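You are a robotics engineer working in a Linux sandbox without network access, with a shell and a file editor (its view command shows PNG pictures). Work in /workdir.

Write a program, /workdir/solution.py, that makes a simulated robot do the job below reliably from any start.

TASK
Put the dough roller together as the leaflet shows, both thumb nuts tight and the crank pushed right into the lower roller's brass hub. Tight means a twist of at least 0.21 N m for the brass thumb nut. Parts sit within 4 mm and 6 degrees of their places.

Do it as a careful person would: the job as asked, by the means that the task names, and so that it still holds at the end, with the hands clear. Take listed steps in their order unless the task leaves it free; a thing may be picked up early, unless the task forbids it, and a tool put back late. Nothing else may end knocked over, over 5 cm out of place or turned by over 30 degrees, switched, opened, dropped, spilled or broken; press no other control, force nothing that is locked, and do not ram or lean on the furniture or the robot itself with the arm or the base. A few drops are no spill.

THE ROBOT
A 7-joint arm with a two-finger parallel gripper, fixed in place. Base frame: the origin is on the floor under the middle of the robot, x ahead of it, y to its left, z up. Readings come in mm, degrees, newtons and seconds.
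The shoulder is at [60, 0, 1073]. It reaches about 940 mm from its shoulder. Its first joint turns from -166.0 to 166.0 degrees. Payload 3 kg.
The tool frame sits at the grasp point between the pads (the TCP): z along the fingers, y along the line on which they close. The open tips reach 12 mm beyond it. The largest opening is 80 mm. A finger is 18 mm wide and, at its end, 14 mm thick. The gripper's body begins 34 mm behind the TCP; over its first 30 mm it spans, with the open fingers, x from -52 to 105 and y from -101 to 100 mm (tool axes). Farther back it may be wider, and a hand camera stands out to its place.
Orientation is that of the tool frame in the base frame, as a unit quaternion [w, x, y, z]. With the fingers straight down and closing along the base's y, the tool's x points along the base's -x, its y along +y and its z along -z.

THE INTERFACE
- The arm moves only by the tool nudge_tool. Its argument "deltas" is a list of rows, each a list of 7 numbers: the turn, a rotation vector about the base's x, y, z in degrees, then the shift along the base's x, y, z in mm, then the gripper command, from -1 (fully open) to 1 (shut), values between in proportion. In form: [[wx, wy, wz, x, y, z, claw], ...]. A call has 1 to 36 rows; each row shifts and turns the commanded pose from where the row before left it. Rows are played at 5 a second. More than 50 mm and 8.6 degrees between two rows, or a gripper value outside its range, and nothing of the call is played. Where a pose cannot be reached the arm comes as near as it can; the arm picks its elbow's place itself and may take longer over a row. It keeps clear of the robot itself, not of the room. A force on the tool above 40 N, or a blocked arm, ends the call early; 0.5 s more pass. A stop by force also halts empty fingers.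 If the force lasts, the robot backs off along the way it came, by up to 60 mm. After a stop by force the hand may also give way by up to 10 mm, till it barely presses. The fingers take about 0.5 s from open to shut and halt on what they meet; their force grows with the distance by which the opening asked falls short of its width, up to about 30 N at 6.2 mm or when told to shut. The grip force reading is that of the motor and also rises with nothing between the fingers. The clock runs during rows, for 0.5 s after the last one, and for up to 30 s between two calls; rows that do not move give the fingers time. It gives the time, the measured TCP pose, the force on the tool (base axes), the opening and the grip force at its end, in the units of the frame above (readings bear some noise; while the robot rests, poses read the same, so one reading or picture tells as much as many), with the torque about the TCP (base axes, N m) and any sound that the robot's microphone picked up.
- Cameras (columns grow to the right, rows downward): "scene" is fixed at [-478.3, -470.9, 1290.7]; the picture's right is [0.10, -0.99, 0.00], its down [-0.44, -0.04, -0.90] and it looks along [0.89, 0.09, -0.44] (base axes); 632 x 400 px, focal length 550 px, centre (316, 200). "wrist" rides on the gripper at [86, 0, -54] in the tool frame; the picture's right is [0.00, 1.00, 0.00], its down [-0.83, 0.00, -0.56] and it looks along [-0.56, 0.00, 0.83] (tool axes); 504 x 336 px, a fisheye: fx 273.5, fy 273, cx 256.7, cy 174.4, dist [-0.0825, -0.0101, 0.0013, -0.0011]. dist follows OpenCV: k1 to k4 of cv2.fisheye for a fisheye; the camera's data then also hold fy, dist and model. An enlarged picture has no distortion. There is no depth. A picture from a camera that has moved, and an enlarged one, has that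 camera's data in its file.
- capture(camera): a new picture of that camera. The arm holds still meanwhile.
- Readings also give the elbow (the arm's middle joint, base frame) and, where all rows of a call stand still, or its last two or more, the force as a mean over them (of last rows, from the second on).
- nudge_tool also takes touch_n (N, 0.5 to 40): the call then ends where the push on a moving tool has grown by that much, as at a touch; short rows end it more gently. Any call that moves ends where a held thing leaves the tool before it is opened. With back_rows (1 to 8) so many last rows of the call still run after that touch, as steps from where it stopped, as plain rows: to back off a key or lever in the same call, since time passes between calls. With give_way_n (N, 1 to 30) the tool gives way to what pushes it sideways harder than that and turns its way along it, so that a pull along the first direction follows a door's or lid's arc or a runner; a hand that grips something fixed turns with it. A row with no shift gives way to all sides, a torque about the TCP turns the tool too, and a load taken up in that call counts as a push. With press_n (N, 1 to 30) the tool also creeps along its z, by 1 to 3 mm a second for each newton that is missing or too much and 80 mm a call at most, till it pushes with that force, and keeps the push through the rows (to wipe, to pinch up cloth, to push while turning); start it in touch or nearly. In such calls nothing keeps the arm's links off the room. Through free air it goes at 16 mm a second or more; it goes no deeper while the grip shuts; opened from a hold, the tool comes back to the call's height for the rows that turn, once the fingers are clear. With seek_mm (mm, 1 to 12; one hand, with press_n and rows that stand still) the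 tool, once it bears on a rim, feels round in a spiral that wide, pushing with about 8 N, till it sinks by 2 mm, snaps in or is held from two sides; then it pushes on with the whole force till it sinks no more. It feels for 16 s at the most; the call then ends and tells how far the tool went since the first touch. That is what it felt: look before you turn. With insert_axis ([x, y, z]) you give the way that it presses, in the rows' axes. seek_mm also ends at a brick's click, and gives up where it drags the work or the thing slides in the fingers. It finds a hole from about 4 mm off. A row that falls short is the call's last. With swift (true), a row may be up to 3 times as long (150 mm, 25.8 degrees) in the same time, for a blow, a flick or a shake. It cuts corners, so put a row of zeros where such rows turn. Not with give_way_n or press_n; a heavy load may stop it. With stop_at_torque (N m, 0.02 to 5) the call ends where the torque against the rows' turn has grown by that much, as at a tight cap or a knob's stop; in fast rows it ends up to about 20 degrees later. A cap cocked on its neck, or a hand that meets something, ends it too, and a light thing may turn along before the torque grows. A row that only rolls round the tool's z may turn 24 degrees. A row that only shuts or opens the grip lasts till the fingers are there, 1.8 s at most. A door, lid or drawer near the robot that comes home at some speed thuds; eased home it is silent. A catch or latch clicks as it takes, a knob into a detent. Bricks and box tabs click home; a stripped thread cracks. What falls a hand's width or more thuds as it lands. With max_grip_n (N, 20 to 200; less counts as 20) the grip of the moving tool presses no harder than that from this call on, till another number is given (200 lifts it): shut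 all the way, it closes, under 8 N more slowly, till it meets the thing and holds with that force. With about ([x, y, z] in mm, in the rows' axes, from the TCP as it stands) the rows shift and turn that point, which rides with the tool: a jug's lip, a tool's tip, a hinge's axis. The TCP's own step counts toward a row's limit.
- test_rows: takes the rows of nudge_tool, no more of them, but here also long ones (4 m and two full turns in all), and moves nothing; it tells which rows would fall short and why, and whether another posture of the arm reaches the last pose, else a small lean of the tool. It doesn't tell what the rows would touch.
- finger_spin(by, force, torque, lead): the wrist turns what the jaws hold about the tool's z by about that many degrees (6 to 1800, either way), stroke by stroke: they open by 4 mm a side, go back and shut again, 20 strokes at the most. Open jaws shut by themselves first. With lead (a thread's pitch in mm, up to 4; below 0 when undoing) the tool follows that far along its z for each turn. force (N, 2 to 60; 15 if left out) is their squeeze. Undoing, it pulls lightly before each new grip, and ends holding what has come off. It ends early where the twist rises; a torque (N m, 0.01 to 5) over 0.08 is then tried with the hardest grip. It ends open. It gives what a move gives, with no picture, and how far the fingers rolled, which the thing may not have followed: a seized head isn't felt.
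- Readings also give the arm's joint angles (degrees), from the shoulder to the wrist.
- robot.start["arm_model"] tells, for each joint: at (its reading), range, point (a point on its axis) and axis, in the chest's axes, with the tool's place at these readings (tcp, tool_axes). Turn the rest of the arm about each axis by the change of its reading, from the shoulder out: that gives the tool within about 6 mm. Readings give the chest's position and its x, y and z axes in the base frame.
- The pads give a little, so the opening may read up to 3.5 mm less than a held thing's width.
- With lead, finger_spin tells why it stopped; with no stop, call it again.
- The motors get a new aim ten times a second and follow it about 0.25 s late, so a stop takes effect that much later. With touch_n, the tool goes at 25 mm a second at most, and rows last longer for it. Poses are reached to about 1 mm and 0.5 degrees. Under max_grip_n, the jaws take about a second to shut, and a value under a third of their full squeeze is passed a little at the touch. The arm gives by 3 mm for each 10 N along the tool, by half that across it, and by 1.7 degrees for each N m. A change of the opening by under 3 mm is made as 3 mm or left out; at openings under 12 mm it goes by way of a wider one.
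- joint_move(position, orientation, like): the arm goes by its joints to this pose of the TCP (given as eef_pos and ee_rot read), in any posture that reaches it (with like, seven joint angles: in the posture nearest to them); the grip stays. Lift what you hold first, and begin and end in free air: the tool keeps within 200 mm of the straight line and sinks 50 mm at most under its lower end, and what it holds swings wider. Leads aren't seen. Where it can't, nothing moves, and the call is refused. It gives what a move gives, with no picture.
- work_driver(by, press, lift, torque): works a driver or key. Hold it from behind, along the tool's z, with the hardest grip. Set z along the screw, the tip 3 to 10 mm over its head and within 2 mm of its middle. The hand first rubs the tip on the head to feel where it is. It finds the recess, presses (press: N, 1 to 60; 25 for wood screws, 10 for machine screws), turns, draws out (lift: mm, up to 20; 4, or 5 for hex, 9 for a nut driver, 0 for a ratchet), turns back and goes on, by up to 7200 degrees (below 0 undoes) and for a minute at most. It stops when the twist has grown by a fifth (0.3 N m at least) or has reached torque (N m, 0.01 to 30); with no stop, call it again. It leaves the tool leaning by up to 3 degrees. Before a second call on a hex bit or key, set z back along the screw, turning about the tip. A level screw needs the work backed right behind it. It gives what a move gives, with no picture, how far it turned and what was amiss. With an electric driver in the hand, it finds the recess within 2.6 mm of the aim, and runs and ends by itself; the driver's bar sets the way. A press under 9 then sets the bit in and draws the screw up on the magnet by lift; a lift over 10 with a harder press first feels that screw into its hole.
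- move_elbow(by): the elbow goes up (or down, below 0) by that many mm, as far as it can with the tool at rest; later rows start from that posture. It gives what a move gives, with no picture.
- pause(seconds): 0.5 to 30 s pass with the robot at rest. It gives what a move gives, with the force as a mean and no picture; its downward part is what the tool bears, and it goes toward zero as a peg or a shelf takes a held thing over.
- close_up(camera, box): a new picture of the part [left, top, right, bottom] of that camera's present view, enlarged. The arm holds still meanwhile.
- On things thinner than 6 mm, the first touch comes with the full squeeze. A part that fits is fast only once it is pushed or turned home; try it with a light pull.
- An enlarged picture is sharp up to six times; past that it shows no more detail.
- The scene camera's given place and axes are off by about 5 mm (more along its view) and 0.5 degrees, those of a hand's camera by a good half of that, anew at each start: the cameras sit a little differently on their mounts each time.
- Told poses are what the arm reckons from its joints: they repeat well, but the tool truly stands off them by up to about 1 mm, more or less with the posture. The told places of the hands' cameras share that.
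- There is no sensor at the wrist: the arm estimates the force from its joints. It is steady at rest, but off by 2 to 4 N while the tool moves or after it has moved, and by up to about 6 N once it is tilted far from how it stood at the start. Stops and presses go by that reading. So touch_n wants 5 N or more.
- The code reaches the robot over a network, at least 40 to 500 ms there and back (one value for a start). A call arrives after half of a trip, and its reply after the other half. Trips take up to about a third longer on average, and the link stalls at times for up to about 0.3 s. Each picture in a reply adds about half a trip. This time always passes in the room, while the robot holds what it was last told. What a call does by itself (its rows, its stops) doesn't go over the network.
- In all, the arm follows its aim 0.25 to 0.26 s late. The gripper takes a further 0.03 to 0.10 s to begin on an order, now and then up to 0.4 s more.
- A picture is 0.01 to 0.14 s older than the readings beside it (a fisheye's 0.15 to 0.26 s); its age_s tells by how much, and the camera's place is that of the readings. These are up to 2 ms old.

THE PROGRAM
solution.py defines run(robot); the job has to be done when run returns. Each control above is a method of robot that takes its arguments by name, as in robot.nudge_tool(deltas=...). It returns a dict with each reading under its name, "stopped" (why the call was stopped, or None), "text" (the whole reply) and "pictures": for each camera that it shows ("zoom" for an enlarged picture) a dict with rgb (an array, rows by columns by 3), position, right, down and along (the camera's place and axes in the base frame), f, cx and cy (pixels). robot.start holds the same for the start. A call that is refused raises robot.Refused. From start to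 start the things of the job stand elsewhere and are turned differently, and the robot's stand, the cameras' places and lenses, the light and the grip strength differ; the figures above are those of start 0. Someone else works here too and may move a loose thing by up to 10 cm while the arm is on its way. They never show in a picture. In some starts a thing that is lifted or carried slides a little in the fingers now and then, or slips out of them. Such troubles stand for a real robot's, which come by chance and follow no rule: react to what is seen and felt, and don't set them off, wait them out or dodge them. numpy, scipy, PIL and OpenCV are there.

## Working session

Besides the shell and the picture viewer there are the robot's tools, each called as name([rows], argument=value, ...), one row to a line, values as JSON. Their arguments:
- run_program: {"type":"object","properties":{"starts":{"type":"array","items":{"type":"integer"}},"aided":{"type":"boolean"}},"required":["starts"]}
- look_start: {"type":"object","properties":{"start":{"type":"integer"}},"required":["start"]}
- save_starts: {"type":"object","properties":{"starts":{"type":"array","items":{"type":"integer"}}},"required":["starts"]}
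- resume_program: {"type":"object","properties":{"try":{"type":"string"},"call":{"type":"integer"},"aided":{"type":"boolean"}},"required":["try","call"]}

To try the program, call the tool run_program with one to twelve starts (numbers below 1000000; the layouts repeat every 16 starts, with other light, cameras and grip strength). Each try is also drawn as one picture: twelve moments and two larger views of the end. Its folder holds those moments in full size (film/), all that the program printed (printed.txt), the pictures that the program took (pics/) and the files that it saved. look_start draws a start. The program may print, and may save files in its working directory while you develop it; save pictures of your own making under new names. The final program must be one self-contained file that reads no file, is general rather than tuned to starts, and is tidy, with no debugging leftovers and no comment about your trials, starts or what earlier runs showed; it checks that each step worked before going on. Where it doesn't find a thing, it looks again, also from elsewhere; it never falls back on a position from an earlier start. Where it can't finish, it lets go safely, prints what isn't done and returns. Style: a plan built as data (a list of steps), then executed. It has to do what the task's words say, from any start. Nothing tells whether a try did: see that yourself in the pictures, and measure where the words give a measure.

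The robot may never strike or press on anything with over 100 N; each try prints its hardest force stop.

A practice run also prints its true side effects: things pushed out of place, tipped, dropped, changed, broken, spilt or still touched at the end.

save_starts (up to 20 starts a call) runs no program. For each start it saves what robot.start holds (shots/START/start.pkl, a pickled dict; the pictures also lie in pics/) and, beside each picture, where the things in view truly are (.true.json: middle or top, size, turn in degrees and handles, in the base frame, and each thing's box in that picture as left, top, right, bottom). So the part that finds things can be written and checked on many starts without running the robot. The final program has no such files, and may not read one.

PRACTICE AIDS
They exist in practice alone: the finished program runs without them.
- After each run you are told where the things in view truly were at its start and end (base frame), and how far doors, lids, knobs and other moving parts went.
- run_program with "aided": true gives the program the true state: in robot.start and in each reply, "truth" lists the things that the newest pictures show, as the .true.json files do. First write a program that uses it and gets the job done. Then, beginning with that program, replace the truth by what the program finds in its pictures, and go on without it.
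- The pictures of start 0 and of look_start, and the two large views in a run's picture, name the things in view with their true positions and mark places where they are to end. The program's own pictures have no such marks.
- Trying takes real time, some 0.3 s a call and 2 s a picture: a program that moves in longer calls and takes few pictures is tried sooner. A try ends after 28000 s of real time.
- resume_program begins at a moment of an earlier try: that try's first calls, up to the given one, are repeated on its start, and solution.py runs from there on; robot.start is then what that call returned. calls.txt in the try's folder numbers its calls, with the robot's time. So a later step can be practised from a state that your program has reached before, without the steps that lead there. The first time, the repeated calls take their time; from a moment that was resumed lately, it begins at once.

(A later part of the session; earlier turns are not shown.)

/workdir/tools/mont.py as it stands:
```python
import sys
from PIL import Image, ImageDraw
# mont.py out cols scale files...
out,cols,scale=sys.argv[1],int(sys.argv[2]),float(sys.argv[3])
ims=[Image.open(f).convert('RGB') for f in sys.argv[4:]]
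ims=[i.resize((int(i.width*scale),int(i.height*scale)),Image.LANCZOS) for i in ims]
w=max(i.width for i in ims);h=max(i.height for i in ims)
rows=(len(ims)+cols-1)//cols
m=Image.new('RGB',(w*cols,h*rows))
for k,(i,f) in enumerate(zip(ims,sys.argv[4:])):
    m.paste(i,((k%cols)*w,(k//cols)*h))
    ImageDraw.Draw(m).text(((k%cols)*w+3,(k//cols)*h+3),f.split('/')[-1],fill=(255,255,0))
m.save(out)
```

run_program(starts=[146,149,150,151,152,153,154,155,156,157])

```text
start 146: the program ran to its end; ended at 1672 s after 649 calls; force stops 0; side effects: none; picture: runs/047_start146/film.png
truly, at the start (base frame, mm): dough roller frame middle [414.0, 541.0, 831.0], turned -45.0 degrees; steel flour pan middle [732.0, 488.0, 750.0], turned -123.0 degrees; cream bearing block middle [257.0, 487.0, 763.0], turned -12.0 degrees; cream bearing block middle [127.0, 698.0, 763.0], turned 2.0 degrees; cream bearing block middle [389.0, 732.0, 763.0], turned -64.0 degrees; cream bearing block middle [477.0, 669.0, 763.0], turned 2.0 degrees; black pressure pad middle [110.0, 584.0, 748.0], turned 69.0 degrees; black pressure pad middle [223.0, 617.0, 748.0], turned 14.0 degrees; drive roller middle [194.0, 774.0, 768.0], turned -54.0 degrees; plain roller middle [247.0, 827.0, 768.0], turned -54.0 degrees; green bridge plate middle [552.0, 303.0, 752.0], turned -40.0 degrees; crank with a red handle middle [321.0, 397.0, 748.0], turned -120.0 degrees; brass thumb nut middle [570.0, 167.0, 748.0], turned -52.0 degrees; brass thumb nut middle [753.0, 256.0, 748.0], turned -33.0 degrees
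truly, at the end (base frame, mm): dough roller frame middle [414.0, 541.0, 831.0], turned -45.0 degrees; steel flour pan middle [412.0, 543.0, 773.0], turned -45.0 degrees; cream bearing block middle [353.0, 601.0, 814.0], turned -45.0 degrees; cream bearing block middle [474.0, 481.0, 814.0], turned -45.0 degrees; cream bearing block middle [474.0, 481.0, 861.0], turned -45.0 degrees; cream bearing block middle [353.0, 601.0, 861.0], turned 135.0 degrees; black pressure pad middle [110.0, 584.0, 748.0], turned 69.0 degrees; black pressure pad middle [223.0, 617.0, 748.0], turned 14.0 degrees; drive roller middle [423.0, 532.0, 830.0], turned -45.0 degrees; plain roller middle [322.0, 874.0, 762.0], turned -51.0 degrees; green bridge plate middle [552.0, 303.0, 752.0], turned -40.0 degrees; crank with a red handle middle [321.0, 397.0, 748.0], turned -120.0 degrees; brass thumb nut middle [570.0, 167.0, 748.0], turned -52.0 degrees; brass thumb nut middle [753.0, 256.0, 748.0], turned -33.0 degrees; leaflet middle [527.0, 828.0, 873.0], turned -46.0 degrees; wooden roller cradle middle [218.0, 806.0, 755.0], turned -54.0 degrees
plain roller: the plain roller slipped out of the fingers
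plain roller: the hand can't get at the plain roller
plain roller: the hand can't get at the plain roller
plain roller: the hand can't get at the plain roller
plain roller: the hand can't get at the plain roller
plain roller: the hand can't get at the plain roller
plain roller: the hand can't get at the plain roller
plain roller: the hand can't get at the plain roller
Not done: plain roller; look at the frame with both rollers; first pressure pad; second pressure pad; bridge plate; look at the frame with the plate; first thumb nut; second thumb nut; run both thumb nuts down; tighten both thumb nuts; look at the frame with the nuts; crank into the brass hub

start 149: the program ran to its end; ended at 1542 s after 809 calls; force stops 0; side effects: none; picture: runs/047_start149/film.png
truly, at the start (base frame, mm): dough roller frame middle [332.0, 382.0, 831.0], turned -44.0 degrees; steel flour pan middle [510.0, 226.0, 750.0], turned 132.0 degrees; cream bearing block middle [140.0, 439.0, 763.0], turned -143.0 degrees; cream bearing block middle [387.0, 596.0, 763.0], turned -142.0 degrees; cream bearing block middle [425.0, 548.0, 763.0], turned 174.0 degrees; cream bearing block middle [33.0, 441.0, 763.0], turned 98.0 degrees; black pressure pad middle [187.0, 552.0, 748.0], turned -50.0 degrees; black pressure pad middle [127.0, 595.0, 748.0], turned -131.0 degrees; drive roller middle [179.0, 665.0, 768.0], turned -53.0 degrees; plain roller middle [231.0, 720.0, 768.0], turned -53.0 degrees; green bridge plate middle [432.0, 119.0, 752.0], turned -53.0 degrees; crank with a red handle middle [277.0, 229.0, 748.0], turned -169.0 degrees; brass thumb nut middle [605.0, 95.0, 748.0], turned -14.0 degrees; brass thumb nut middle [639.0, 28.0, 748.0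], turned -127.0 degrees; wooden roller cradle middle [200.0, 697.0, 755.0], turned -53.0 degrees
truly, at the end (base frame, mm): dough roller frame middle [331.0, 382.0, 831.0], turned -44.0 degrees; steel flour pan middle [333.0, 382.0, 773.0], turned -44.0 degrees; cream bearing block middle [393.0, 323.0, 814.0], turned -44.0 degrees; cream bearing block middle [270.0, 441.0, 861.0], turned 136.0 degrees; cream bearing block middle [270.0, 441.0, 814.0], turned 136.0 degrees; cream bearing block middle [393.0, 323.0, 861.0], turned -44.0 degrees; black pressure pad middle [270.0, 441.0, 893.0], turned -44.0 degrees; black pressure pad middle [392.0, 323.0, 893.0], turned 136.0 degrees; drive roller middle [339.0, 374.0, 830.0], turned -44.0 degrees; plain roller middle [331.0, 382.0, 877.0], turned -44.0 degrees; green bridge plate middle [331.0, 383.0, 913.0], turned 136.0 degrees; crank with a red handle middle [433.0, 284.0, 802.0], turned -45.0 degrees; brass thumb nut middle [252.0, 422.0, 915.0], turned -32.0 degrees; brass thumb nut middle [411.0, 342.0, 915.0], turned 24.0 degrees
flour pan onto the base: the flour pan is not where it was
The dough roller is put together.

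start 150: the program ran to its end; ended at 2026 s after 1004 calls; force stops 0; side effects: none; picture: runs/047_start150/film.png
truly, at the start (base frame, mm): dough roller frame middle [459.0, 430.0, 831.0], turned 49.0 degrees; steel flour pan middle [827.0, 334.0, 750.0], turned -47.0 degrees; cream bearing block middle [237.0, 573.0, 763.0], turned -73.0 degrees; cream bearing block middle [191.0, 670.0, 763.0], turned -66.0 degrees; cream bearing block middle [96.0, 684.0, 763.0], turned -143.0 degrees; cream bearing block middle [535.0, 581.0, 763.0], turned 54.0 degrees; black pressure pad middle [230.0, 489.0, 748.0], turned 29.0 degrees; black pressure pad middle [380.0, 536.0, 748.0], turned -114.0 degrees; drive roller middle [368.0, 640.0, 768.0], turned -46.0 degrees; plain roller middle [413.0, 700.0, 768.0], turned -46.0 degrees; green bridge plate middle [720.0, 160.0, 752.0], turned 126.0 degrees; crank with a red handle middle [582.0, 295.0, 748.0], turned -161.0 degrees; brass thumb nut middle [477.0, 218.0, 748.0], turned -24.0 degrees; brass thumb nut middle [558.0, 195.0, 748.0], turned 115.0 degrees
truly, at the end (base frame, mm): dough roller frame middle [459.0, 430.0, 831.0], turned 48.0 degrees; steel flour pan middle [459.0, 429.0, 773.0], turned 48.0 degrees; cream bearing block middle [515.0, 493.0, 861.0], turned 49.0 degrees; cream bearing block middle [402.0, 365.0, 814.0], turned -132.0 degrees; cream bearing block middle [515.0, 493.0, 815.0], turned 48.0 degrees; cream bearing block middle [402.0, 366.0, 861.0], turned 48.0 degrees; black pressure pad middle [514.0, 493.0, 893.0], turned 48.0 degrees; black pressure pad middle [402.0, 366.0, 893.0], turned 49.0 degrees; drive roller middle [467.0, 437.0, 830.0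], turned 48.0 degrees; plain roller middle [458.0, 429.0, 877.0], turned -132.0 degrees; green bridge plate middle [458.0, 429.0, 913.0], turned -132.0 degrees; crank with a red handle middle [554.0, 533.0, 802.0], turned 47.0 degrees; brass thumb nut middle [422.0, 349.0, 915.0], turned 87.0 degrees; brass thumb nut middle [496.0, 510.0, 915.0], turned -121.0 degrees; leaflet middle [686.0, 689.0, 873.0], turned -43.0 degrees; wooden roller cradle middle [386.0, 675.0, 755.0], turned -46.0 degrees
flour pan onto the base: the flour pan is not where it was
flour pan onto the base: the flour pan can't be fitted the way it is held
second pressure pad: the pressure pad slipped out of the fingers
The dough roller is put together.

start 151: the program ran to its end; ended at 1497 s after 787 calls; force stops 0; side effects: none; picture: runs/047_start151/film.png
truly, at the start (base frame, mm): dough roller frame middle [348.0, 360.0, 831.0], turned -51.0 degrees; steel flour pan middle [659.0, 253.0, 750.0], turned -46.0 degrees; cream bearing block middle [309.0, 202.0, 763.0], turned 164.0 degrees; cream bearing block middle [455.0, 468.0, 763.0], turned -4.0 degrees; cream bearing block middle [219.0, 290.0, 763.0], turned -180.0 degrees; cream bearing block middle [386.0, 569.0, 763.0], turned -102.0 degrees; black pressure pad middle [145.0, 388.0, 748.0], turned 154.0 degrees; black pressure pad middle [40.0, 562.0, 748.0], turned 19.0 degrees; drive roller middle [170.0, 571.0, 768.0], turned -32.0 degrees; plain roller middle [200.0, 640.0, 768.0], turned -32.0 degrees; green bridge plate middle [538.0, 177.0, 752.0], turned -44.0 degrees; crank with a red handle middle [395.0, 140.0, 748.0], turned 19.0 degrees; brass thumb nut middle [521.0, 54.0, 748.0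], turned 83.0 degrees; brass thumb nut middle [598.0, -22.0, 748.0], turned 151.0 degrees; wooden roller cradle middle [179.0, 608.0, 755.0], turned -32.0 degrees
truly, at the end (base frame, mm): dough roller frame middle [347.0, 359.0, 831.0], turned -51.0 degrees; steel flour pan middle [348.0, 359.0, 773.0], turned 129.0 degrees; cream bearing block middle [401.0, 294.0, 814.0], turned 130.0 degrees; cream bearing block middle [401.0, 294.0, 861.0], turned -50.0 degrees; cream bearing block middle [293.0, 426.0, 814.0], turned 129.0 degrees; black pressure pad middle [400.0, 294.0, 893.0], turned -50.0 degrees; drive roller middle [354.0, 351.0, 830.0], turned -50.0 degrees; plain roller middle [346.0, 360.0, 877.0], turned -50.0 degrees; green bridge plate middle [346.0, 360.0, 912.0], turned 130.0 degrees; crank with a red handle middle [437.0, 250.0, 802.0], turned -52.0 degrees; brass thumb nut middle [273.0, 408.0, 915.0], turned -81.0 degrees; brass thumb nut middle [421.0, 310.0, 915.0], turned -145.0 degrees
second lower bearing block: the bearing block is not where it was
The dough roller is put together.

start 152: the program ran to its end; ended at 1511 s after 747 calls; force stops 1, the hardest at 40 N; side effects: none; picture: runs/047_start152/film.png
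truly, at the start (base frame, mm): dough roller frame middle [430.0, 446.0, 831.0], turned 136.0 degrees; steel flour pan middle [778.0, 283.0, 750.0], turned -64.0 degrees; cream bearing block middle [462.0, 571.0, 763.0], turned -60.0 degrees; cream bearing block middle [191.0, 498.0, 763.0], turned -95.0 degrees; cream bearing block middle [349.0, 348.0, 763.0], turned 8.0 degrees; cream bearing block middle [309.0, 388.0, 763.0], turned -52.0 degrees; black pressure pad middle [239.0, 568.0, 748.0], turned -59.0 degrees; black pressure pad middle [241.0, 468.0, 748.0], turned -114.0 degrees; drive roller middle [258.0, 655.0, 768.0], turned -43.0 degrees; plain roller middle [299.0, 718.0, 768.0], turned -43.0 degrees; green bridge plate middle [571.0, 247.0, 752.0], turned -41.0 degrees; crank with a red handle middle [428.0, 202.0, 748.0], turned -45.0 degrees; brass thumb nut middle [567.0, 92.0, 748.0], turned -59.0 degrees; brass thumb nut middle [716.0, 127.0, 748.0], turned -121.0 degrees
truly, at the end (base frame, mm): dough roller frame middle [430.0, 446.0, 831.0], turned 136.0 degrees; steel flour pan middle [431.0, 445.0, 773.0], turned -45.0 degrees; cream bearing block middle [370.0, 505.0, 861.0], turned 136.0 degrees; cream bearing block middle [370.0, 505.0, 815.0], turned -45.0 degrees; cream bearing block middle [491.0, 387.0, 814.0], turned 135.0 degrees; black pressure pad middle [370.0, 505.0, 893.0], turned 135.0 degrees; drive roller middle [423.0, 454.0, 830.0], turned 135.0 degrees; plain roller middle [430.0, 446.0, 877.0], turned -44.0 degrees; green bridge plate middle [430.0, 445.0, 913.0], turned -44.0 degrees; crank with a red handle middle [331.0, 547.0, 802.0], turned 134.0 degrees; brass thumb nut middle [351.0, 487.0, 915.0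], turned 100.0 degrees; brass thumb nut middle [509.0, 405.0, 915.0], turned -159.0 degrees; wooden roller cradle middle [275.0, 692.0, 755.0], turned -43.0 degrees
The dough roller is put together.

start 153: the program ran to its end; ended at 1903 s after 850 calls; force stops 0; side effects: none; picture: runs/047_start153/film.png
truly, at the start (base frame, mm): dough roller frame middle [646.0, 84.0, 831.0], turned -105.0 degrees; steel flour pan middle [727.0, -146.0, 750.0], turned 79.0 degrees; cream bearing block middle [507.0, -44.0, 763.0], turned -114.0 degrees; cream bearing block middle [521.0, 390.0, 763.0], turned 28.0 degrees; cream bearing block middle [783.0, 146.0, 763.0], turned 16.0 degrees; cream bearing block middle [428.0, 188.0, 763.0], turned -158.0 degrees; black pressure pad middle [508.0, 490.0, 748.0], turned 95.0 degrees; black pressure pad middle [522.0, 259.0, 748.0], turned -35.0 degrees; drive roller middle [666.0, 388.0, 768.0], turned -107.0 degrees; plain roller middle [741.0, 378.0, 768.0], turned -107.0 degrees; green bridge plate middle [566.0, -196.0, 752.0], turned -84.0 degrees; crank with a red handle middle [471.0, 42.0, 748.0], turned -150.0 degrees; brass thumb nut middle [454.0, -107.0, 748.0], turned -100.0 degrees; brass thumb nut middle [532.0, -342.0, 748.0], turned 179.0 degrees
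truly, at the end (base frame, mm): dough roller frame middle [646.0, 84.0, 831.0], turned -105.0 degrees; steel flour pan middle [645.0, 83.0, 773.0], turned -105.0 degrees; cream bearing block middle [624.0, 3.0, 814.0], turned 75.0 degrees; cream bearing block middle [623.0, 2.0, 861.0], turned -105.0 degrees; black pressure pad middle [623.0, 3.0, 893.0], turned 75.0 degrees; drive roller middle [643.0, 74.0, 830.0], turned -105.0 degrees; plain roller middle [646.0, 84.0, 877.0], turned -105.0 degrees; green bridge plate middle [645.0, 84.0, 913.0], turned 75.0 degrees; crank with a red handle middle [606.0, -52.0, 802.0], turned -107.0 degrees; brass thumb nut middle [643.0, 173.0, 915.0], turned -12.0 degrees; brass thumb nut middle [648.0, -5.0, 915.0], turned -10.0 degrees
second upper bearing block: the bearing block slipped out of the fingers
second upper bearing block: the bearing block is not where it was
The dough roller is put together.

start 154: the program ran to its end; ended at 1504 s after 868 calls; force stops 0; side effects: none; picture: runs/047_start154/film.png
truly, at the start (base frame, mm): dough roller frame middle [445.0, 428.0, 831.0], turned -137.0 degrees; steel flour pan middle [756.0, 410.0, 750.0], turned -24.0 degrees; cream bearing block middle [426.0, 583.0, 763.0], turned -126.0 degrees; cream bearing block middle [171.0, 601.0, 763.0], turned -46.0 degrees; cream bearing block middle [495.0, 654.0, 763.0], turned -42.0 degrees; cream bearing block middle [370.0, 544.0, 763.0], turned -31.0 degrees; black pressure pad middle [131.0, 637.0, 748.0], turned 97.0 degrees; black pressure pad middle [315.0, 481.0, 748.0], turned 84.0 degrees; drive roller middle [255.0, 687.0, 768.0], turned -61.0 degrees; plain roller middle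 [314.0, 734.0, 768.0], turned -61.0 degrees; green bridge plate middle [660.0, 232.0, 752.0], turned 132.0 degrees; crank with a red handle middle [533.0, 186.0, 748.0], turned 17.0 degrees; brass thumb nut middle [624.0, 129.0, 748.0], turned -147.0 degrees; brass thumb nut middle [676.0, 36.0, 748.0], turned 91.0 degrees
truly, at the end (base frame, mm): dough roller frame middle [445.0, 428.0, 831.0], turned -137.0 degrees; steel flour pan middle [445.0, 427.0, 773.0], turned 43.0 degrees; cream bearing block middle [383.0, 371.0, 861.0], turned -137.0 degrees; cream bearing block middle [382.0, 371.0, 814.0], turned 43.0 degrees; cream bearing block middle [507.0, 486.0, 861.0], turned 43.0 degrees; cream bearing block middle [507.0, 487.0, 814.0], turned -137.0 degrees; black pressure pad middle [382.0, 371.0, 893.0], turned -137.0 degrees; drive roller middle [436.0, 421.0, 830.0], turned -137.0 degrees; plain roller middle [445.0, 429.0, 877.0], turned -137.0 degrees; green bridge plate middle [446.0, 429.0, 913.0], turned 43.0 degrees; crank with a red handle middle [343.0, 330.0, 802.0], turned -138.0 degrees; brass thumb nut middle [400.0, 352.0, 915.0], turned 27.0 degrees; brass thumb nut middle [490.0, 505.0, 915.0], turned 93.0 degrees
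crank into the brass hub: the crank can't be fitted the way it is held
The dough roller is put together.

start 155: the program ran to its end; ended at 1623 s after 830 calls; force stops 0; side effects: none; picture: runs/047_start155/film.png
truly, at the start (base frame, mm): dough roller frame middle [496.0, 473.0, 831.0], turned 40.0 degrees; steel flour pan middle [756.0, 258.0, 750.0], turned -47.0 degrees; cream bearing block middle [427.0, 599.0, 763.0], turned 29.0 degrees; cream bearing block middle [276.0, 531.0, 763.0], turned -170.0 degrees; cream bearing block middle [373.0, 359.0, 763.0], turned -146.0 degrees; cream bearing block middle [87.0, 619.0, 763.0], turned 33.0 degrees; black pressure pad middle [282.0, 382.0, 748.0], turned -160.0 degrees; black pressure pad middle [149.0, 535.0, 748.0], turned -87.0 degrees; drive roller middle [284.0, 669.0, 768.0], turned -59.0 degrees; plain roller middle [341.0, 718.0, 768.0], turned -59.0 degrees; green bridge plate middle [554.0, 245.0, 752.0], turned -42.0 degrees; crank with a red handle middle [415.0, 254.0, 748.0], turned 134.0 degrees; brass thumb nut middle [471.0, 165.0, 748.0], turned -57.0 degrees; brass thumb nut middle [658.0, 160.0, 748.0], turned -140.0 degrees
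truly, at the end (base frame, mm): dough roller frame middle [469.0, 450.0, 831.0], turned 39.0 degrees; steel flour pan middle [469.0, 450.0, 773.0], turned 39.0 degrees; cream bearing block middle [535.0, 504.0, 814.0], turned -141.0 degrees; cream bearing block middle [403.0, 397.0, 861.0], turned -141.0 degrees; cream bearing block middle [535.0, 503.0, 861.0], turned -141.0 degrees; cream bearing block middle [404.0, 396.0, 814.0], turned 39.0 degrees; black pressure pad middle [403.0, 397.0, 893.0], turned -141.0 degrees; black pressure pad middle [535.0, 504.0, 892.0], turned 39.0 degrees; drive roller middle [479.0, 457.0, 830.0], turned 39.0 degrees; plain roller middle [468.0, 450.0, 877.0], turned -141.0 degrees; green bridge plate middle [469.0, 450.0, 913.0], turned 39.0 degrees; crank with a red handle middle [579.0, 539.0, 802.0], turned 38.0 degrees; brass thumb nut middle [420.0, 376.0, 915.0], turned -163.0 degrees; brass thumb nut middle [519.0, 524.0, 915.0], turned -179.0 degrees; leaflet middle [693.0, 648.0, 873.0], turned -47.0 degrees; wooden roller cradle middle [310.0, 700.0, 755.0], turned -59.0 degrees
The dough roller is put together.

start 156: the program ran to its end; ended at 2341 s after 1042 calls; force stops 0; side effects: none; picture: runs/047_start156/film.png
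truly, at the start (base frame, mm): dough roller frame middle [447.0, 563.0, 831.0], turned -52.0 degrees; steel flour pan middle [700.0, 383.0, 750.0], turned -167.0 degrees; cream bearing block middle [190.0, 638.0, 763.0], turned -154.0 degrees; cream bearing block middle [89.0, 608.0, 763.0], turned -177.0 degrees; cream bearing block middle [230.0, 468.0, 763.0], turned 7.0 degrees; cream bearing block middle [392.0, 418.0, 763.0], turned 104.0 degrees; black pressure pad middle [170.0, 500.0, 748.0], turned 113.0 degrees; black pressure pad middle [209.0, 578.0, 748.0], turned -167.0 degrees; drive roller middle [185.0, 742.0, 768.0], turned -42.0 degrees; plain roller middle [226.0, 805.0, 768.0], turned -42.0 degrees; green bridge plate middle [562.0, 294.0, 752.0], turned -45.0 degrees; crank with a red handle middle [283.0, 378.0, 748.0], turned -88.0 degrees; brass thumb nut middle [401.0, 309.0, 748.0], turned -29.0 degrees; brass thumb nut middle [592.0, 132.0, 748.0], turned -13.0 degrees
truly, at the end (base frame, mm): dough roller frame middle [446.0, 563.0, 831.0], turned -51.0 degrees; steel flour pan middle [447.0, 562.0, 773.0], turned 128.0 degrees; cream bearing block middle [499.0, 497.0, 861.0], turned 129.0 degrees; cream bearing block middle [499.0, 496.0, 814.0], turned 129.0 degrees; cream bearing block middle [392.0, 629.0, 861.0], turned -51.0 degrees; cream bearing block middle [393.0, 629.0, 814.0], turned -51.0 degrees; black pressure pad middle [392.0, 629.0, 892.0], turned -52.0 degrees; black pressure pad middle [498.0, 497.0, 893.0], turned 128.0 degrees; drive roller middle [453.0, 554.0, 830.0], turned -51.0 degrees; plain roller middle [446.0, 564.0, 877.0], turned -51.0 degrees; green bridge plate middle [446.0, 564.0, 913.0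], turned 129.0 degrees; crank with a red handle middle [534.0, 452.0, 802.0], turned -53.0 degrees; brass thumb nut middle [373.0, 613.0, 915.0], turned 135.0 degrees; brass thumb nut middle [519.0, 512.0, 915.0], turned -56.0 degrees
flour pan onto the base: the flour pan does not sit in the fingers as it did
flour pan onto the base: the flour pan does not sit in the fingers as it did
flour pan onto the base: the flour pan slipped out of the fingers
flour pan onto the base: the flour pan does not sit in the fingers as it did
first thumb nut: the thumb nut slipped out of the fingers
The dough roller is put together.

start 157: the program ran to its end; ended at 1850 s after 908 calls; force stops 0; side effects: none; picture: runs/047_start157/film.png
truly, at the start (base frame, mm): dough roller frame middle [522.0, 522.0, 831.0], turned -141.0 degrees; steel flour pan middle [782.0, 418.0, 750.0], turned -104.0 degrees; cream bearing block middle [259.0, 568.0, 763.0], turned -138.0 degrees; cream bearing block middle [161.0, 571.0, 763.0], turned -3.0 degrees; cream bearing block middle [120.0, 624.0, 763.0], turned 53.0 degrees; cream bearing block middle [411.0, 636.0, 763.0], turned 118.0 degrees; black pressure pad middle [175.0, 667.0, 748.0], turned 7.0 degrees; black pressure pad middle [286.0, 507.0, 748.0], turned -60.0 degrees; drive roller middle [267.0, 741.0, 768.0], turned -22.0 degrees; plain roller middle [283.0, 814.0, 768.0], turned -22.0 degrees; green bridge plate middle [663.0, 267.0, 752.0], turned 130.0 degrees; crank with a red handle middle [449.0, 297.0, 748.0], turned -17.0 degrees; brass thumb nut middle [566.0, 230.0, 748.0], turned 1.0 degrees; brass thumb nut middle [527.0, 187.0, 748.0], turned 97.0 degrees
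truly, at the end (base frame, mm): dough roller frame middle [521.0, 521.0, 831.0], turned -142.0 degrees; steel flour pan middle [519.0, 520.0, 773.0], turned 38.0 degrees; cream bearing block middle [455.0, 469.0, 861.0], turned -141.0 degrees; cream bearing block middle [588.0, 575.0, 814.0], turned 38.0 degrees; cream bearing block middle [454.0, 469.0, 814.0], turned 39.0 degrees; black pressure pad middle [455.0, 469.0, 893.0], turned -142.0 degrees; drive roller middle [512.0, 515.0, 830.0], turned -142.0 degrees; plain roller middle [521.0, 521.0, 877.0], turned 39.0 degrees; green bridge plate middle [521.0, 521.0, 913.0], turned 39.0 degrees; crank with a red handle middle [409.0, 435.0, 802.0], turned -143.0 degrees; brass thumb nut middle [471.0, 448.0, 915.0], turned 112.0 degrees; brass thumb nut middle [572.0, 595.0, 915.0], turned 48.0 degrees
flour pan onto the base: the flour pan does not sit in its place
second lower bearing block: the bearing block is not where it was
The dough roller is put together.
```

```bash
cd /workdir/runs; grep -n "STEP.*plain roller" -A22 047_start146/log.txt | cut -c1-190; echo; grep "inspect" 047_start146/log.txt | tail -3 | cut -c1-190; echo 152; grep -n "stop #" 047_start152/log.txt | grep -v touch | cut -c1-330
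```

```text
102: 460 STEP #208 plain roller t 431.1 J [  37   25   31  106  -24   43 -146]
103- 461   take plain roller [246.7 828.3 767.8] cost 5.0 open 60.4 lean 23
104- 463     joint_move #211 [  64.   -9.    0.  126.    0.   63. -150.] -> [58.7, -8.9, 5.0, 126.0, 1.1, 62.9, -150.8] None
105- 467     sight plain roller o23 sup 0.81 n 207 d [ 0.4 -1.6  0.1  0.   0.  -0.6] at [247.1 826.7 768. ] -54 up [-0.  0.  1.]
106- 472     stop #222 ('stopped in row 2: the held thing left the tool; the commanded pose is now the measured one', [79.6, 66.2, -3.2, 58.0, -2.7, 33.1, -46.8]) [246.4, 827.0, 820.9] F [-2
107- 472   TROUBLE #222 take the plain roller slipped out of the fingers gaps [59.9, 44.6, 44.6, 0.0]
108- 472   look_again
109- 485     joint_move #233 [  9.  -9.  -0. 126.  -0.  63.   0.] -> [9.7, -9.0, -0.7, 126.0, -0.3, 63.0, 0.4] None
110- 503     joint_move #244 [  90.   -9.   -0.  126.   -0.   63. -150.] -> [85.2, -9.1, 4.6, 126.1, 0.7, 62.7, -150.5] None
111- 518     measure_frame frame o24 sup 0.81 n 2000 d [-0.4  0.1  0.2 -0.  -0.   0. ]
112- 519     fit frame sup 0.81 n 2000 d [-0. -0.  0. -0.  0.  0.]
113- 520     fit frame sup 0.81 n 2000 d [-0. -0.  0. -0. -0.  0.]
114- 525   detect bridge plate (array([551.4, 303.4, 751.2]), 'up', array([-0., -0.,  1.]), 2.5)
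115- 530     refine cradle o0 sup 0.60 n 1446 d [-1.4 -3.5 -0.   0.   0.   0.1] at [217.1 806.8 755.7] -54 up [-0. -0.  1.]
116- 530   detect cradle (array([217.1, 806.8, 755.7]), 'up', array([-0., -0.,  1.]), 4.0)
117- 536     refine plain roller o0 sup 0.60 n 1440 d [ 2.7 -5.1 -0.1  0.   0.   4.2] at [322.4 875.5 762.6] -50 up [-0.  0.  1.]
118- 536   detect plain roller (array([322.4, 875.5, 762.6]), 'up', array([-0.,  0.,  1.]), 2.5)
119- 539   detect crank (array([321.5, 396.6, 748.2]), 'up', array([-0.,  0.,  1.]), 2.5)
120- 544   detect pressure pad (array([110.4, 583.1, 747.9]), 'up', array([-0.,  0.,  1.]), 2.5)
121- 552   detect pressure pad (array([222.8, 617.3, 747.9]), 'up', array([ 0., -0.,  1.]), 2.5)
122- 554   detect thumb nut (array([569.3, 167. , 748.5]), 'up', array([-0., -0.,  1.]), 2.5)
123- 555   detect thumb nut (array([752.8, 256.9, 748.4]), 'up', array([0., 0., 1.]), 2.5)
124- 557   inspect #253 plain roller [322.4 875.5 762.6]

1422   inspect #642 plain roller [322.1 875.6 762.7]
1442     inspect plain roller o67 sup 0.62 n 831 d [  0.1  -1.7 -11.7  -0.2   0.5 -50.9] at [322.1 874.  763.1] -51 up [-0. -0.  1.]
1442   inspected True [322.1 874.  763.1  -0.2   0.5 -50.9]
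152
37: 234     stop #63 ('stopped in row 2: the force on the tool passed its limit at 40 N (the readings are from after the stop); the commanded pose is now the measured one', [34.4, 28.6, 14.2, 130.5, -18.6, 22.6, -71.3]) [392.0, 406.6, 781.1] F [-1.1, -0.8, 0.6] gap 12.6
```

```bash
cd /workdir/runs; for s in 156 157 150; do echo == $s; awk '/STEP.*flour pan onto/{f=1} /STEP.*look at the frame with the pan/{f=0} f' 047_start$s/log.txt | grep -v "detect\|refine\|fit frame\|measure_frame" | cut -c1-175; done
```

```text
== 156
 226 STEP #45 flour pan onto the base t 126.3 J [ 52  16   8 125  -3  39  24]
 226   take flour pan [699.7 386.3 751.5] cost 0.0 open 18.5 lean 0
 230     sight flour pan o2 sup 0.85 n 320 d [-0.9 -2.  -0.4 -0.   0.  -0.4] at [698.8 384.3 751.1] 13 up [ 0. -0.  1.]
 234   took True gap 2.6 of 2.5 0.0
 242     check_grasp flour pan o3 sup 0.71 n 292 d [-2.5 -0.1  2.2  0.1  0.2 -0.1]
 246     stop #62 touch [405.2, 529.9, 908.5] F [-0.3, 0.2, -0.6] gap 2.6
 250     stop #63 touch [405.1, 530.2, 807.8] F [-0.1, 2.0, 1.2] gap 2.6
 255     check_grasp flour pan o4 sup 0.61 n 295 d [-3.2 -0.1  1.7  0.1 -8.5  0.2]
 258     check_grasp flour pan o5 sup 0.63 n 295 d [-0.2 -0.  -0.8  0.   0.8  0.2]
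 265     stop #74 touch [407.3, 527.5, 818.4] F [-0.3, 1.3, 1.6] gap 2.6
 266     stop #75 touch [407.0, 527.7, 817.9] F [-0.7, 2.2, 0.1] gap 2.6
 271     check_grasp flour pan o6 sup 0.64 n 295 d [-4.2 -0.  -0.3  0.   1.2 -0. ]
 275     stop #84 touch [410.0, 522.3, 900.8] F [-0.8, 0.8, 0.0] gap 2.6
 279     stop #85 touch [411.0, 522.4, 829.0] F [0.1, -0.4, 3.0] gap 2.6
 283     check_grasp flour pan o7 sup 0.44 n 296 d [ 4.3 -0.  -0.7  0.  -0.5 -0. ]
 283   TROUBLE #88 insert the flour pan does not sit in the fingers as it did gaps [2.6, 2.6, 2.6, 99]
 283   put_down
 291     stop #91 touch [648.8, 374.0, 759.5] F [1.5, -0.4, 3.5] gap 2.6
 292   look_again
 301     joint_move #102 [ 70.  -9.  -0. 126.  -0.  63.   0.] -> [66.7, -9.0, 2.8, 125.9, 0.2, 63.1, -0.3] None
 365   take flour pan [694.5 401.5 752. ] cost 0.0 open 18.5 lean 0
 376     sight flour pan o9 sup 0.87 n 322 d [ 0.1 -1.4 -0.4 -0.   0.  -0.1] at [694.6 400.1 751.7] -60 up [ 0. -0.  1.]
 381   took True gap 2.6 of 2.5 0.0
 388     check_grasp flour pan o10 sup 0.74 n 292 d [-2.4 -0.1  1.7  0.   0.3 -0.1]
 392     stop #147 touch [405.8, 528.9, 916.3] F [0.6, -1.2, -0.4] gap 2.6
 397     stop #148 touch [405.1, 530.0, 811.3] F [-1.3, 2.1, 0.1] gap 2.6
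 402     check_grasp flour pan o11 sup 0.57 n 282 d [-4.5 -0.1  0.7 -0.   8.1  0. ]
 406     check_grasp flour pan o12 sup 0.59 n 267 d [-1.2 -0.   5.9 -0.   2.4  0. ]
 411     stop #159 touch [410.5, 523.9, 909.5] F [0.5, -1.4, 0.2] gap 2.6
 415     stop #160 touch [410.3, 524.5, 826.9] F [-0.7, -1.8, 4.2] gap 2.6
 420     check_grasp flour pan o13 sup 0.45 n 327 d [ 5.1 -0.1  3.4  0.1 -1.6 -0.1]
 425     stop #166 touch [408.8, 525.5, 826.9] F [0.2, 0.3, 0.9] gap 2.6
 426     stop #167 touch [407.3, 526.2, 822.5] F [-2.2, 2.6, 1.0] gap 2.6
 431     check_grasp flour pan o14 sup 0.27 n 324 d [ 8.1 -0.1 -2.3  0.  -8.3 -0.1]
 431   TROUBLE #170 insert the flour pan does not sit in the fingers as it did gaps [2.6, 2.6, 2.6, 99]
 431   put_down
 438     stop #173 touch [646.4, 378.3, 795.6] F [0.1, -1.1, 0.3] gap 2.6
 440   look_again
 576     check_seat flour pan o16 sup 0.69 n 238 d [ 0.7  2.3 -8.1 -3.   0.3 -0.1]
 584     check_seat flour pan o17 sup 0.51 n 476 d [-1.6  2.1 -8.4 -3.3 -0.1  0. ]
 591     check_seat flour pan o18 sup 0.48 n 714 d [-1.4  2.  -7.5 -3.9 -0.7 -0. ]
 598   inspect #214 flour pan [447.2 566.9 764.4]
 661     inspect flour pan o19 sup 0.66 n 293 d [ 14.2   9.7 -16.2  18.5  -8.9 -51. ] at [461.3 576.5 748.2] -52 up [-0.  0.  1.]
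 661   inspected False [464.  578.7 738.8  18.5  -8.9 -51. ]
 661   take flour pan [699.1 394.6 749.7] cost 0.0 open 18.5 lean 0
 673     sight flour pan o20 sup 0.88 n 321 d [-0.1 -0.3  0.3 -0.  -0.1  0.3] at [699.  394.3 750. ] 119 up [-0. -0.  1.]
 679   took True gap 2.6 of 2.5 0.0
 681     stop #233 ('stopped in row 4: the held thing left the tool; the commanded pose is now the measured one', [49.4, 35.7, -13.0, 96.2, 10.3, 49.0, -89.5]) heard: thud [59
 681   TROUBLE #233 insert the flour pan slipped out of the fingers gaps [2.6, 2.6, 2.6, 0.0]
 681   look_again
 687     joint_move #238 [ -4.  -9.   0. 126.   0.  63.  -0.] -> [-3.9, -8.9, -0.5, 125.9, 0.0, 63.2, 0.0] None
 693     joint_move #244 [ 57.  -9.   0. 126.   0.  63.  -0.] -> [54.8, -8.9, 2.6, 125.9, 0.7, 63.1, -0.6] None
 771     check_seat flour pan o22 sup 0.68 n 238 d [ 0.7  2.1 -8.1 -3.   0.1 -0.1]
 778     check_seat flour pan o23 sup 0.51 n 476 d [-1.4  1.9 -8.7 -3.5  0.  -0.1]
 784     check_seat flour pan o24 sup 0.47 n 764 d [-0.9  1.7 -7.5 -4.9 -0.3 -0.1]
 788   inspect #275 flour pan [447.5 566.4 765. ]
 832     inspect flour pan o25 sup 0.73 n 519 d [ 20.   15.9 -31.7  32.2 -15.5 -50.1] at [467.4 582.3 733.4] -52 up [-0.  1.  1.]
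 832   inspected False [471.9 585.8 725.1  32.2 -15.5 -50.1]
 832   take flour pan [641.5 450.  750.4] cost 0.0 open 18.5 lean 0
 845     sight flour pan o26 sup 0.88 n 322 d [-0.9 -1.  -0.5 -0.   0.   0.4] at [640.5 449.  749.9] -58 up [ 0. -0.  1.]
 851   took True gap 2.6 of 2.5 0.0
 857     check_grasp flour pan o27 sup 0.72 n 294 d [-1.2 -0.1  1.4  0.  -0.4 -0.2]
 861     stop #301 touch [405.0, 529.7, 913.8] F [-0.8, -0.9, 0.2] gap 2.6
 867     stop #302 touch [404.8, 530.4, 808.0] F [-2.5, 0.9, 0.0] gap 2.6
 872     check_grasp flour pan o28 sup 0.59 n 296 d [-3.6 -0.1  0.9  0.  -6.7  0.1]
 877     stop #311 touch [407.2, 527.1, 879.9] F [1.0, -1.0, 0.9] gap 2.6
 881     stop #312 touch [406.6, 529.0, 815.0] F [-0.1, 2.5, 1.6] gap 2.6
 886     check_grasp flour pan o29 sup 0.56 n 296 d [-2.  -0.   0.8  0.  -2.3  0.1]
 892     stop #321 touch [409.4, 525.7, 877.0] F [-0.2, 0.6, -0.4] gap 2.6
 896     stop #322 touch [409.1, 526.3, 822.5] F [-0.8, 1.5, 2.9] gap 2.6
 900     check_grasp flour pan o30 sup 0.52 n 294 d [-7.8 -0.  -1.4  0.1  2.6 -0. ]
 904     check_grasp flour pan o31 sup 0.63 n 290 d [-2.5 -0.   3.8  0.1 -2.2  0. ]
 912     stop #333 touch [413.1, 518.9, 832.8] F [-1.9, 0.5, 3.8] gap 2.6
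 914     stop #334 touch [413.0, 518.9, 832.8] F [-1.6, -1.3, 3.3] gap 2.6
 918     check_grasp flour pan o32 sup 0.49 n 290 d [ 2.2 -0.1  5.7  0.1 -3.6  0.1]
 928     stop #343 touch [413.2, 521.8, 834.6] F [0.5, -1.4, 2.0] gap 2.6
 929     stop #344 touch [413.6, 521.9, 834.0] F [0.1, -0.6, 0.9] gap 2.6
 933     check_grasp flour pan o33 sup 0.31 n 242 d [ 5.9 -0.1  4.3  0.  -3.7 -0. ]
 933   TROUBLE #347 insert the flour pan does not sit in the fingers as it did gaps [2.6, 2.6, 2.6, 99]
 933   put_down
 943   look_again
 955     joint_move #363 [ 98.  -9.  -0. 126.  -0.  63.  -0.] -> [99.4, -8.9, -1.8, 126.0, -0.4, 63.0, 0.1] None
 969     joint_move #374 [  23.   -9.   -0.  126.   -0.   63. -150.] -> [24.1, -8.9, -1.3, 125.7, -0.3, 63.4, -149.8] None
1028     joint_move #388 [  56.   -9.    0.  126.    0.   63. -150.] -> [53.9, -9.2, 1.8, 126.2, 0.5, 62.8, -150.4] None
1031     check_seat flour pan o35 sup 0.68 n 238 d [ 0.3  2.  -8.3 -3.  -0.1 -0. ]
1037     check_seat flour pan o36 sup 0.59 n 476 d [-1.5  1.8 -8.7 -3.4  0.1 -0.1]
1044     check_seat flour pan o37 sup 0.49 n 714 d [-1.   1.7 -7.6 -4.5 -0.3 -0. ]
1047   inspect #396 flour pan [447.6 566.3 765.4]
1090     inspect flour pan o38 sup 0.73 n 496 d [ 17.5  18.7 -31.5  31.5 -15.1 -50.2] at [465.1 584.9 733.9] -52 up [-0.  1.  1.]
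1090   inspected False [469.4 588.4 725.6  31.5 -15.1 -50.2]
1090   take flour pan [697.9 395.8 750.7] cost 0.0 open 18.5 lean 0
1102     sight flour pan o39 sup 0.88 n 322 d [-0.2 -0.7 -0.4 -0.   0.   0. ] at [697.7 395.1 750.3] 120 up [-0. -0.  1.]
1106   took True gap 2.6 of 2.5 0.0
1112     check_grasp flour pan o40 sup 0.72 n 295 d [ 1.  -0.1  0.3  0.  -0.4 -0.2]
1118   inserted [ 0.1  0.1  0.  -0.1 -0.1 -0.2] F [-2.2, -0.9, 5.4]
1122     check_seat flour pan o41 sup 0.92 n 224 d [-0.9  0.3 -0.9  0.8  0.2 -0.1]
== 157
 210 STEP #36 flour pan onto the base t 111.1 J [ 42  34  -4  94   3  51 -92]
 210   take flour pan [779.9 416.9 752.2] cost 1.5 open 18.5 lean 0
 214     sight flour pan o2 sup 0.83 n 449 d [ 2.6  6.1  0.2  0.  -0.   0.1] at [782.6 423.  752.4] 76 up [ 0. -0.  1.]
 214   took False gap 18.7 of 2.5 0.0
 215   take flour pan [782.6 423.  752.4] cost 1.5 open 18.5 lean 0
 217     sight flour pan o3 sup 0.85 n 453 d [-1.3 -5.2 -0.1  0.   0.   0.1] at [781.2 417.9 752.3] 76 up [0. 0. 1.]
 224   took True gap 2.5 of 2.5 0.0
 230     check_grasp flour pan o4 sup 0.72 n 331 d [-3.3  0.   3.7  0.  -1.2  0.3]
 234     stop #60 touch [465.7, 546.7, 913.6] F [0.3, -0.9, -2.3] gap 2.9
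 240   inserted [ 0.2  0.5  1.2 -0.1 -0.3 -0.1] F [1.0, -0.2, 6.5]
 245     check_seat flour pan o5 sup 0.75 n 394 d [-2.5  0.7  3.9  1.7  2.8 -0. ]
 248     check_seat flour pan o6 sup 0.75 n 565 d [-2.3  2.3  1.6  2.4  1.6 -1.1]
 253     check_seat flour pan o7 sup 0.78 n 1053 d [-2.4  2.1  3.8 -0.   2.8  0.1]
 253   TROUBLE #69 put_in the flour pan does not sit in its place gaps [9.4, 99, 9.4, 99]
 254   take flour pan [518.1 522.1 778.1] cost 0.0 open 18.5 lean 3
 260     sight flour pan o8 sup 0.79 n 301 d [-0.5 -1.4  0.   0.  -0.   0.5] at [517.6 520.8 778.1] 39 up [-0. -0.  1.]
 266   took True gap 2.9 of 2.5 0.0
 274     check_grasp flour pan o9 sup 0.77 n 293 d [-0.5  0.   0.   0.1  0.9 -0.1]
 284   inserted [-0.1 -0.3  0.3 -0.3 -0.5  0.1] F [-0.4, -1.8, 2.3]
 288     check_seat flour pan o10 sup 0.92 n 225 d [ 0.  -1.  -3.1 -2.2 -0.6 -0.1]
 290     check_seat flour pan o11 sup 0.82 n 488 d [ 2.2  1.   0.5 -0.5 -0.9  0.1]
== 150
 204 STEP #37 flour pan onto the base t 112.2 J [ 62  21  -2 117   1  42 100]
 205   take flour pan [825.9 334.7 751.1] cost 0.5 open 18.5 lean 4
 211     sight flour pan o2 sup 0.06 n 314 d [-9.1  9.8  0.   0.   0.  -7.6] at [816.8 344.5 751.1] -55 up [-0.  0.  1.]
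 211   TROUBLE #40 take the flour pan is not where it was gaps [99, 18.2, 18.2, 99]
 211   look_again
 223     joint_move #51 [ 89.  -9.  -0. 126.  -0.  63.   0.] -> [90.1, -9.1, -0.9, 126.0, -0.2, 62.8, 0.2] None
 236     joint_move #62 [  14.   -9.   -0.  126.   -0.   63. -150.] -> [14.2, -9.1, -0.1, 126.0, 0.0, 63.0, -149.8] None
 250     joint_move #74 [ 48.  -9.  -0. 126.  -0.  63. -89.] -> [46.2, -9.0, 1.8, 125.9, 0.1, 62.9, -89.4] None
 286   take flour pan [756.4 303.3 750.2] cost 1.5 open 18.5 lean 0
 298     sight flour pan o4 sup 0.99 n 359 d [-0.2  0.2  0.  -0.  -0.  -0.1] at [756.3 303.5 750.2] 130 up [ 0. -0.  1.]
 302   took True gap 2.8 of 2.5 0.0
 310     check_grasp flour pan o5 sup 0.85 n 306 d [ 1.9 -0.1  2.6  0.1 -4.9 -0.1]
 310   TROUBLE #87 insert the flour pan can't be fitted the way it is held gaps [2.8, 2.8, 2.8, 99]
 310   put_down
 318     stop #90 touch [629.4, 372.4, 760.4] F [-0.4, -2.2, 3.1] gap 2.8
 319   look_again
 325     joint_move #97 [ 11.  -9.  -0. 126.  -0.  63.   0.] -> [10.4, -8.9, 0.7, 125.9, 0.0, 63.0, 0.0] None
 330     joint_move #103 [ 73.  -9.   0. 126.   0.  63.  -0.] -> [66.3, -9.0, 6.5, 125.8, 1.3, 63.3, -1.0] None
 415     check_seat flour pan o7 sup 0.91 n 238 d [ 3.  -0.8 -8.3  0.1 -0.3 -0.1]
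 422     check_seat flour pan o8 sup 0.50 n 476 d [  1.9   1.  -10.5  -1.3   0.1  -0. ]
 425     joint_move #134 [ 49.  -9.   0. 126.   0.  63.  60.] -> [47.2, -9.0, 1.4, 125.8, 0.4, 62.9, 59.7] None
 432     check_seat flour pan o9 sup 0.36 n 714 d [  1.9   1.  -10.6  -1.8   0.5  -0.2]
 432   fallen? #136 flour pan
 451   fallen #148 [  82.3 -123.8   98.8]
 451   inspect #148 flour pan [606.1 411.  840. ]
 555     inspect flour pan o10 sup 0.33 n 1207 d [-27.5  -5.2  -5.1 -47.5 -44.1  10.7] at [578.6 405.7 834.9] 31 up [ 1. -1.  0.]
 555   inspected False [585.4 399.8 830.6 -47.5 -44.1  10.7]
 556   take flour pan [688.8 376.8 751.1] cost 0.0 open 18.5 lean 0
 569     sight flour pan o11 sup 0.95 n 321 d [-0.2 -1.2  0.1 -0.  -0.  -0.3] at [688.5 375.7 751.2] 120 up [-0. -0.  1.]
 573   took True gap 2.8 of 2.5 0.0
 581     check_grasp flour pan o12 sup 0.86 n 296 d [-0.2  0.1  0.4 -0.1 -0.5  0.1]
 589     stop #175 touch [499.1, 395.2, 782.6] F [-1.3, -0.5, 0.8] gap 2.8
 589   inserted [-0.8 -0.7  0.  -0.2  0.5 -0.1] F [-1.3, -0.5, 0.8]
 595     check_seat flour pan o13 sup 0.86 n 283 d [ 0.1  1.5  0.4 -0.5 -0.5  0.1]
```

```bash
cd /workdir/runs/047_start156 && python ../../tools/mont.py /tmp/m.png 2 1.3 o003*.jpg o040*.jpg ../047_start157/o004*.jpg ../047_start150/o005*.jpg; cd ..; for r in 047_start* 043_start*; do echo $r $(grep -m1 "check_grasp flour" $r/log.txt | cut -c30-100) $(awk '/STEP.*flour pan onto/{f=1} /STEP.*look at the frame with the pan/{f=0} f' $r/log.txt | grep -m1 "stop #\|inserted" | cut -c6-70); done
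```

```text
047_start146 n o3 sup 0.76 n 289 d [-2.9 0.2 3.8 -0.1 -1.9 -0. ] stop #53 touch [395.3, 484.2, 896.5] F [1.2, 2.0, -0.1] gap 2
047_start149 n o5 sup 0.89 n 356 d [-2.2 0.2 0.4 -0.1 0. 0.1] stop #94 touch [370.8, 419.6, 782.8] F [-0.7, -0.6, -0.3] gap
047_start150 n o5 sup 0.85 n 306 d [ 1.9 -0.1 2.6 0.1 -4.9 -0.1] stop #90 touch [629.4, 372.4, 760.4] F [-0.4, -2.2, 3.1] gap
047_start151 n o3 sup 0.83 n 337 d [-3.2 0. 0.7 0. -0.3 -0.1] stop #55 touch [391.6, 392.4, 783.0] F [0.0, 0.7, -0.2] gap 2
047_start152 n o3 sup 0.73 n 361 d [ 0.3 -0.1 1.2 0. -0.6 -0.1] inserted [ 0.4 0. -0.1 -0.3 -0.3 -0.1] F [0.5, -1.2, 2.5]
047_start153 n o3 sup 0.83 n 340 d [0.7 0. 0.7 0. 0. 0.1] stop #57 touch [593.8, 98.8, 781.9] F [0.8, -0.5, 2.6] gap 2.
047_start154 n o3 sup 0.83 n 337 d [-0.8 -0. 3. -0. 0.1 -0. ] stop #54 touch [481.3, 388.0, 785.1] F [0.8, -1.3, 1.5] gap 2
047_start155 n o5 sup 0.90 n 369 d [-0.9 0. 2. 0.1 -0.7 0. ] inserted [ 1.3 -0.4 -0.7 0.2 -0.3 -0.1] F [-0.2, -0.5, 1.2]
047_start156 n o3 sup 0.71 n 292 d [-2.5 -0.1 2.2 0.1 0.2 -0.1] stop #62 touch [405.2, 529.9, 908.5] F [-0.3, 0.2, -0.6] gap
047_start157 n o4 sup 0.72 n 331 d [-3.3 0. 3.7 0. -1.2 0.3] stop #60 touch [465.7, 546.7, 913.6] F [0.3, -0.9, -2.3] gap
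043_start126 n o3 sup 0.86 n 295 d [ 0. 0. -0. 0. -0.3 -0.2] stop #62 ommanded pose now lies on the row's line, as far alo
043_start127 n o3 sup 0.91 n 292 d [ 1.6 -0.1 2.1 0. -0.5 -0.2] stop #65 ommanded pose now lies on the row's line, as far alo
043_start128 n o3 sup 0.81 n 361 d [-2.5 0. 1.2 0. -0.9 0. ] inserted [ 0.5 1. -0.1 0.3 0.2 0. ] F [-2.5, 0.4, 7.1]
043_start129 n o3 sup 0.40 n 348 d [ 7.4 0. -4.6 0. 7.1 0.1] stop #59 ommanded pose now lies on the row's line, as far alo
043_start130 n o3 sup 0.76 n 286 d [-2.7 0.2 3.5 -0. -1.3 0.1] stop #49 ommanded pose now lies on the row's line, as far alo
043_start131 n o3 sup 0.89 n 295 d [ 1. -0.1 0.8 -0. -0.6 0.1] inserted [-0.2 -0.4 0.1 -0.3 -0.2 0.1] F [0.5, 1.9, 2.5]
043_start132 n o3 sup 0.80 n 363 d [ 0.6 -0. 1.4 -0. -0.7 0. ] inserted [-1. 0.2 -0.3 0.3 0.6 0.2] F [1.7, -0.4, 3.0]
043_start133 n o3 sup 0.94 n 363 d [-0.9 -0.1 0.7 0.1 -0.1 -0.2] stop #58 ommanded pose now lies on the row's line, as far alo
043_start134 n o3 sup 0.89 n 295 d [ 0.7 0. 1.8 -0. 0.1 -0. ] inserted [-0.3 0.2 -1. 0. -0.2 -0.3] F [0.2, 1.7, 0.7]
043_start135 n o3 sup 0.77 n 296 d [-1.3 -0.1 -0.1 -0. -0.6 -0.2] stop #58 ommanded pose now lies on the row's line, as far alo
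043_start136 n o3 sup 0.91 n 361 d [ 1.2 -0.1 0.4 0. -0.4 0. ] stop #54 ommanded pose now lies on the row's line, as far alo
043_start137 n o3 sup 0.83 n 297 d [ 1.1 -0. 0.7 -0. -0.2 0.1] inserted [-0.8 0.8 0.5 0.2 -0.1 0.1] F [-0.5, -0.4, 5.3]
```

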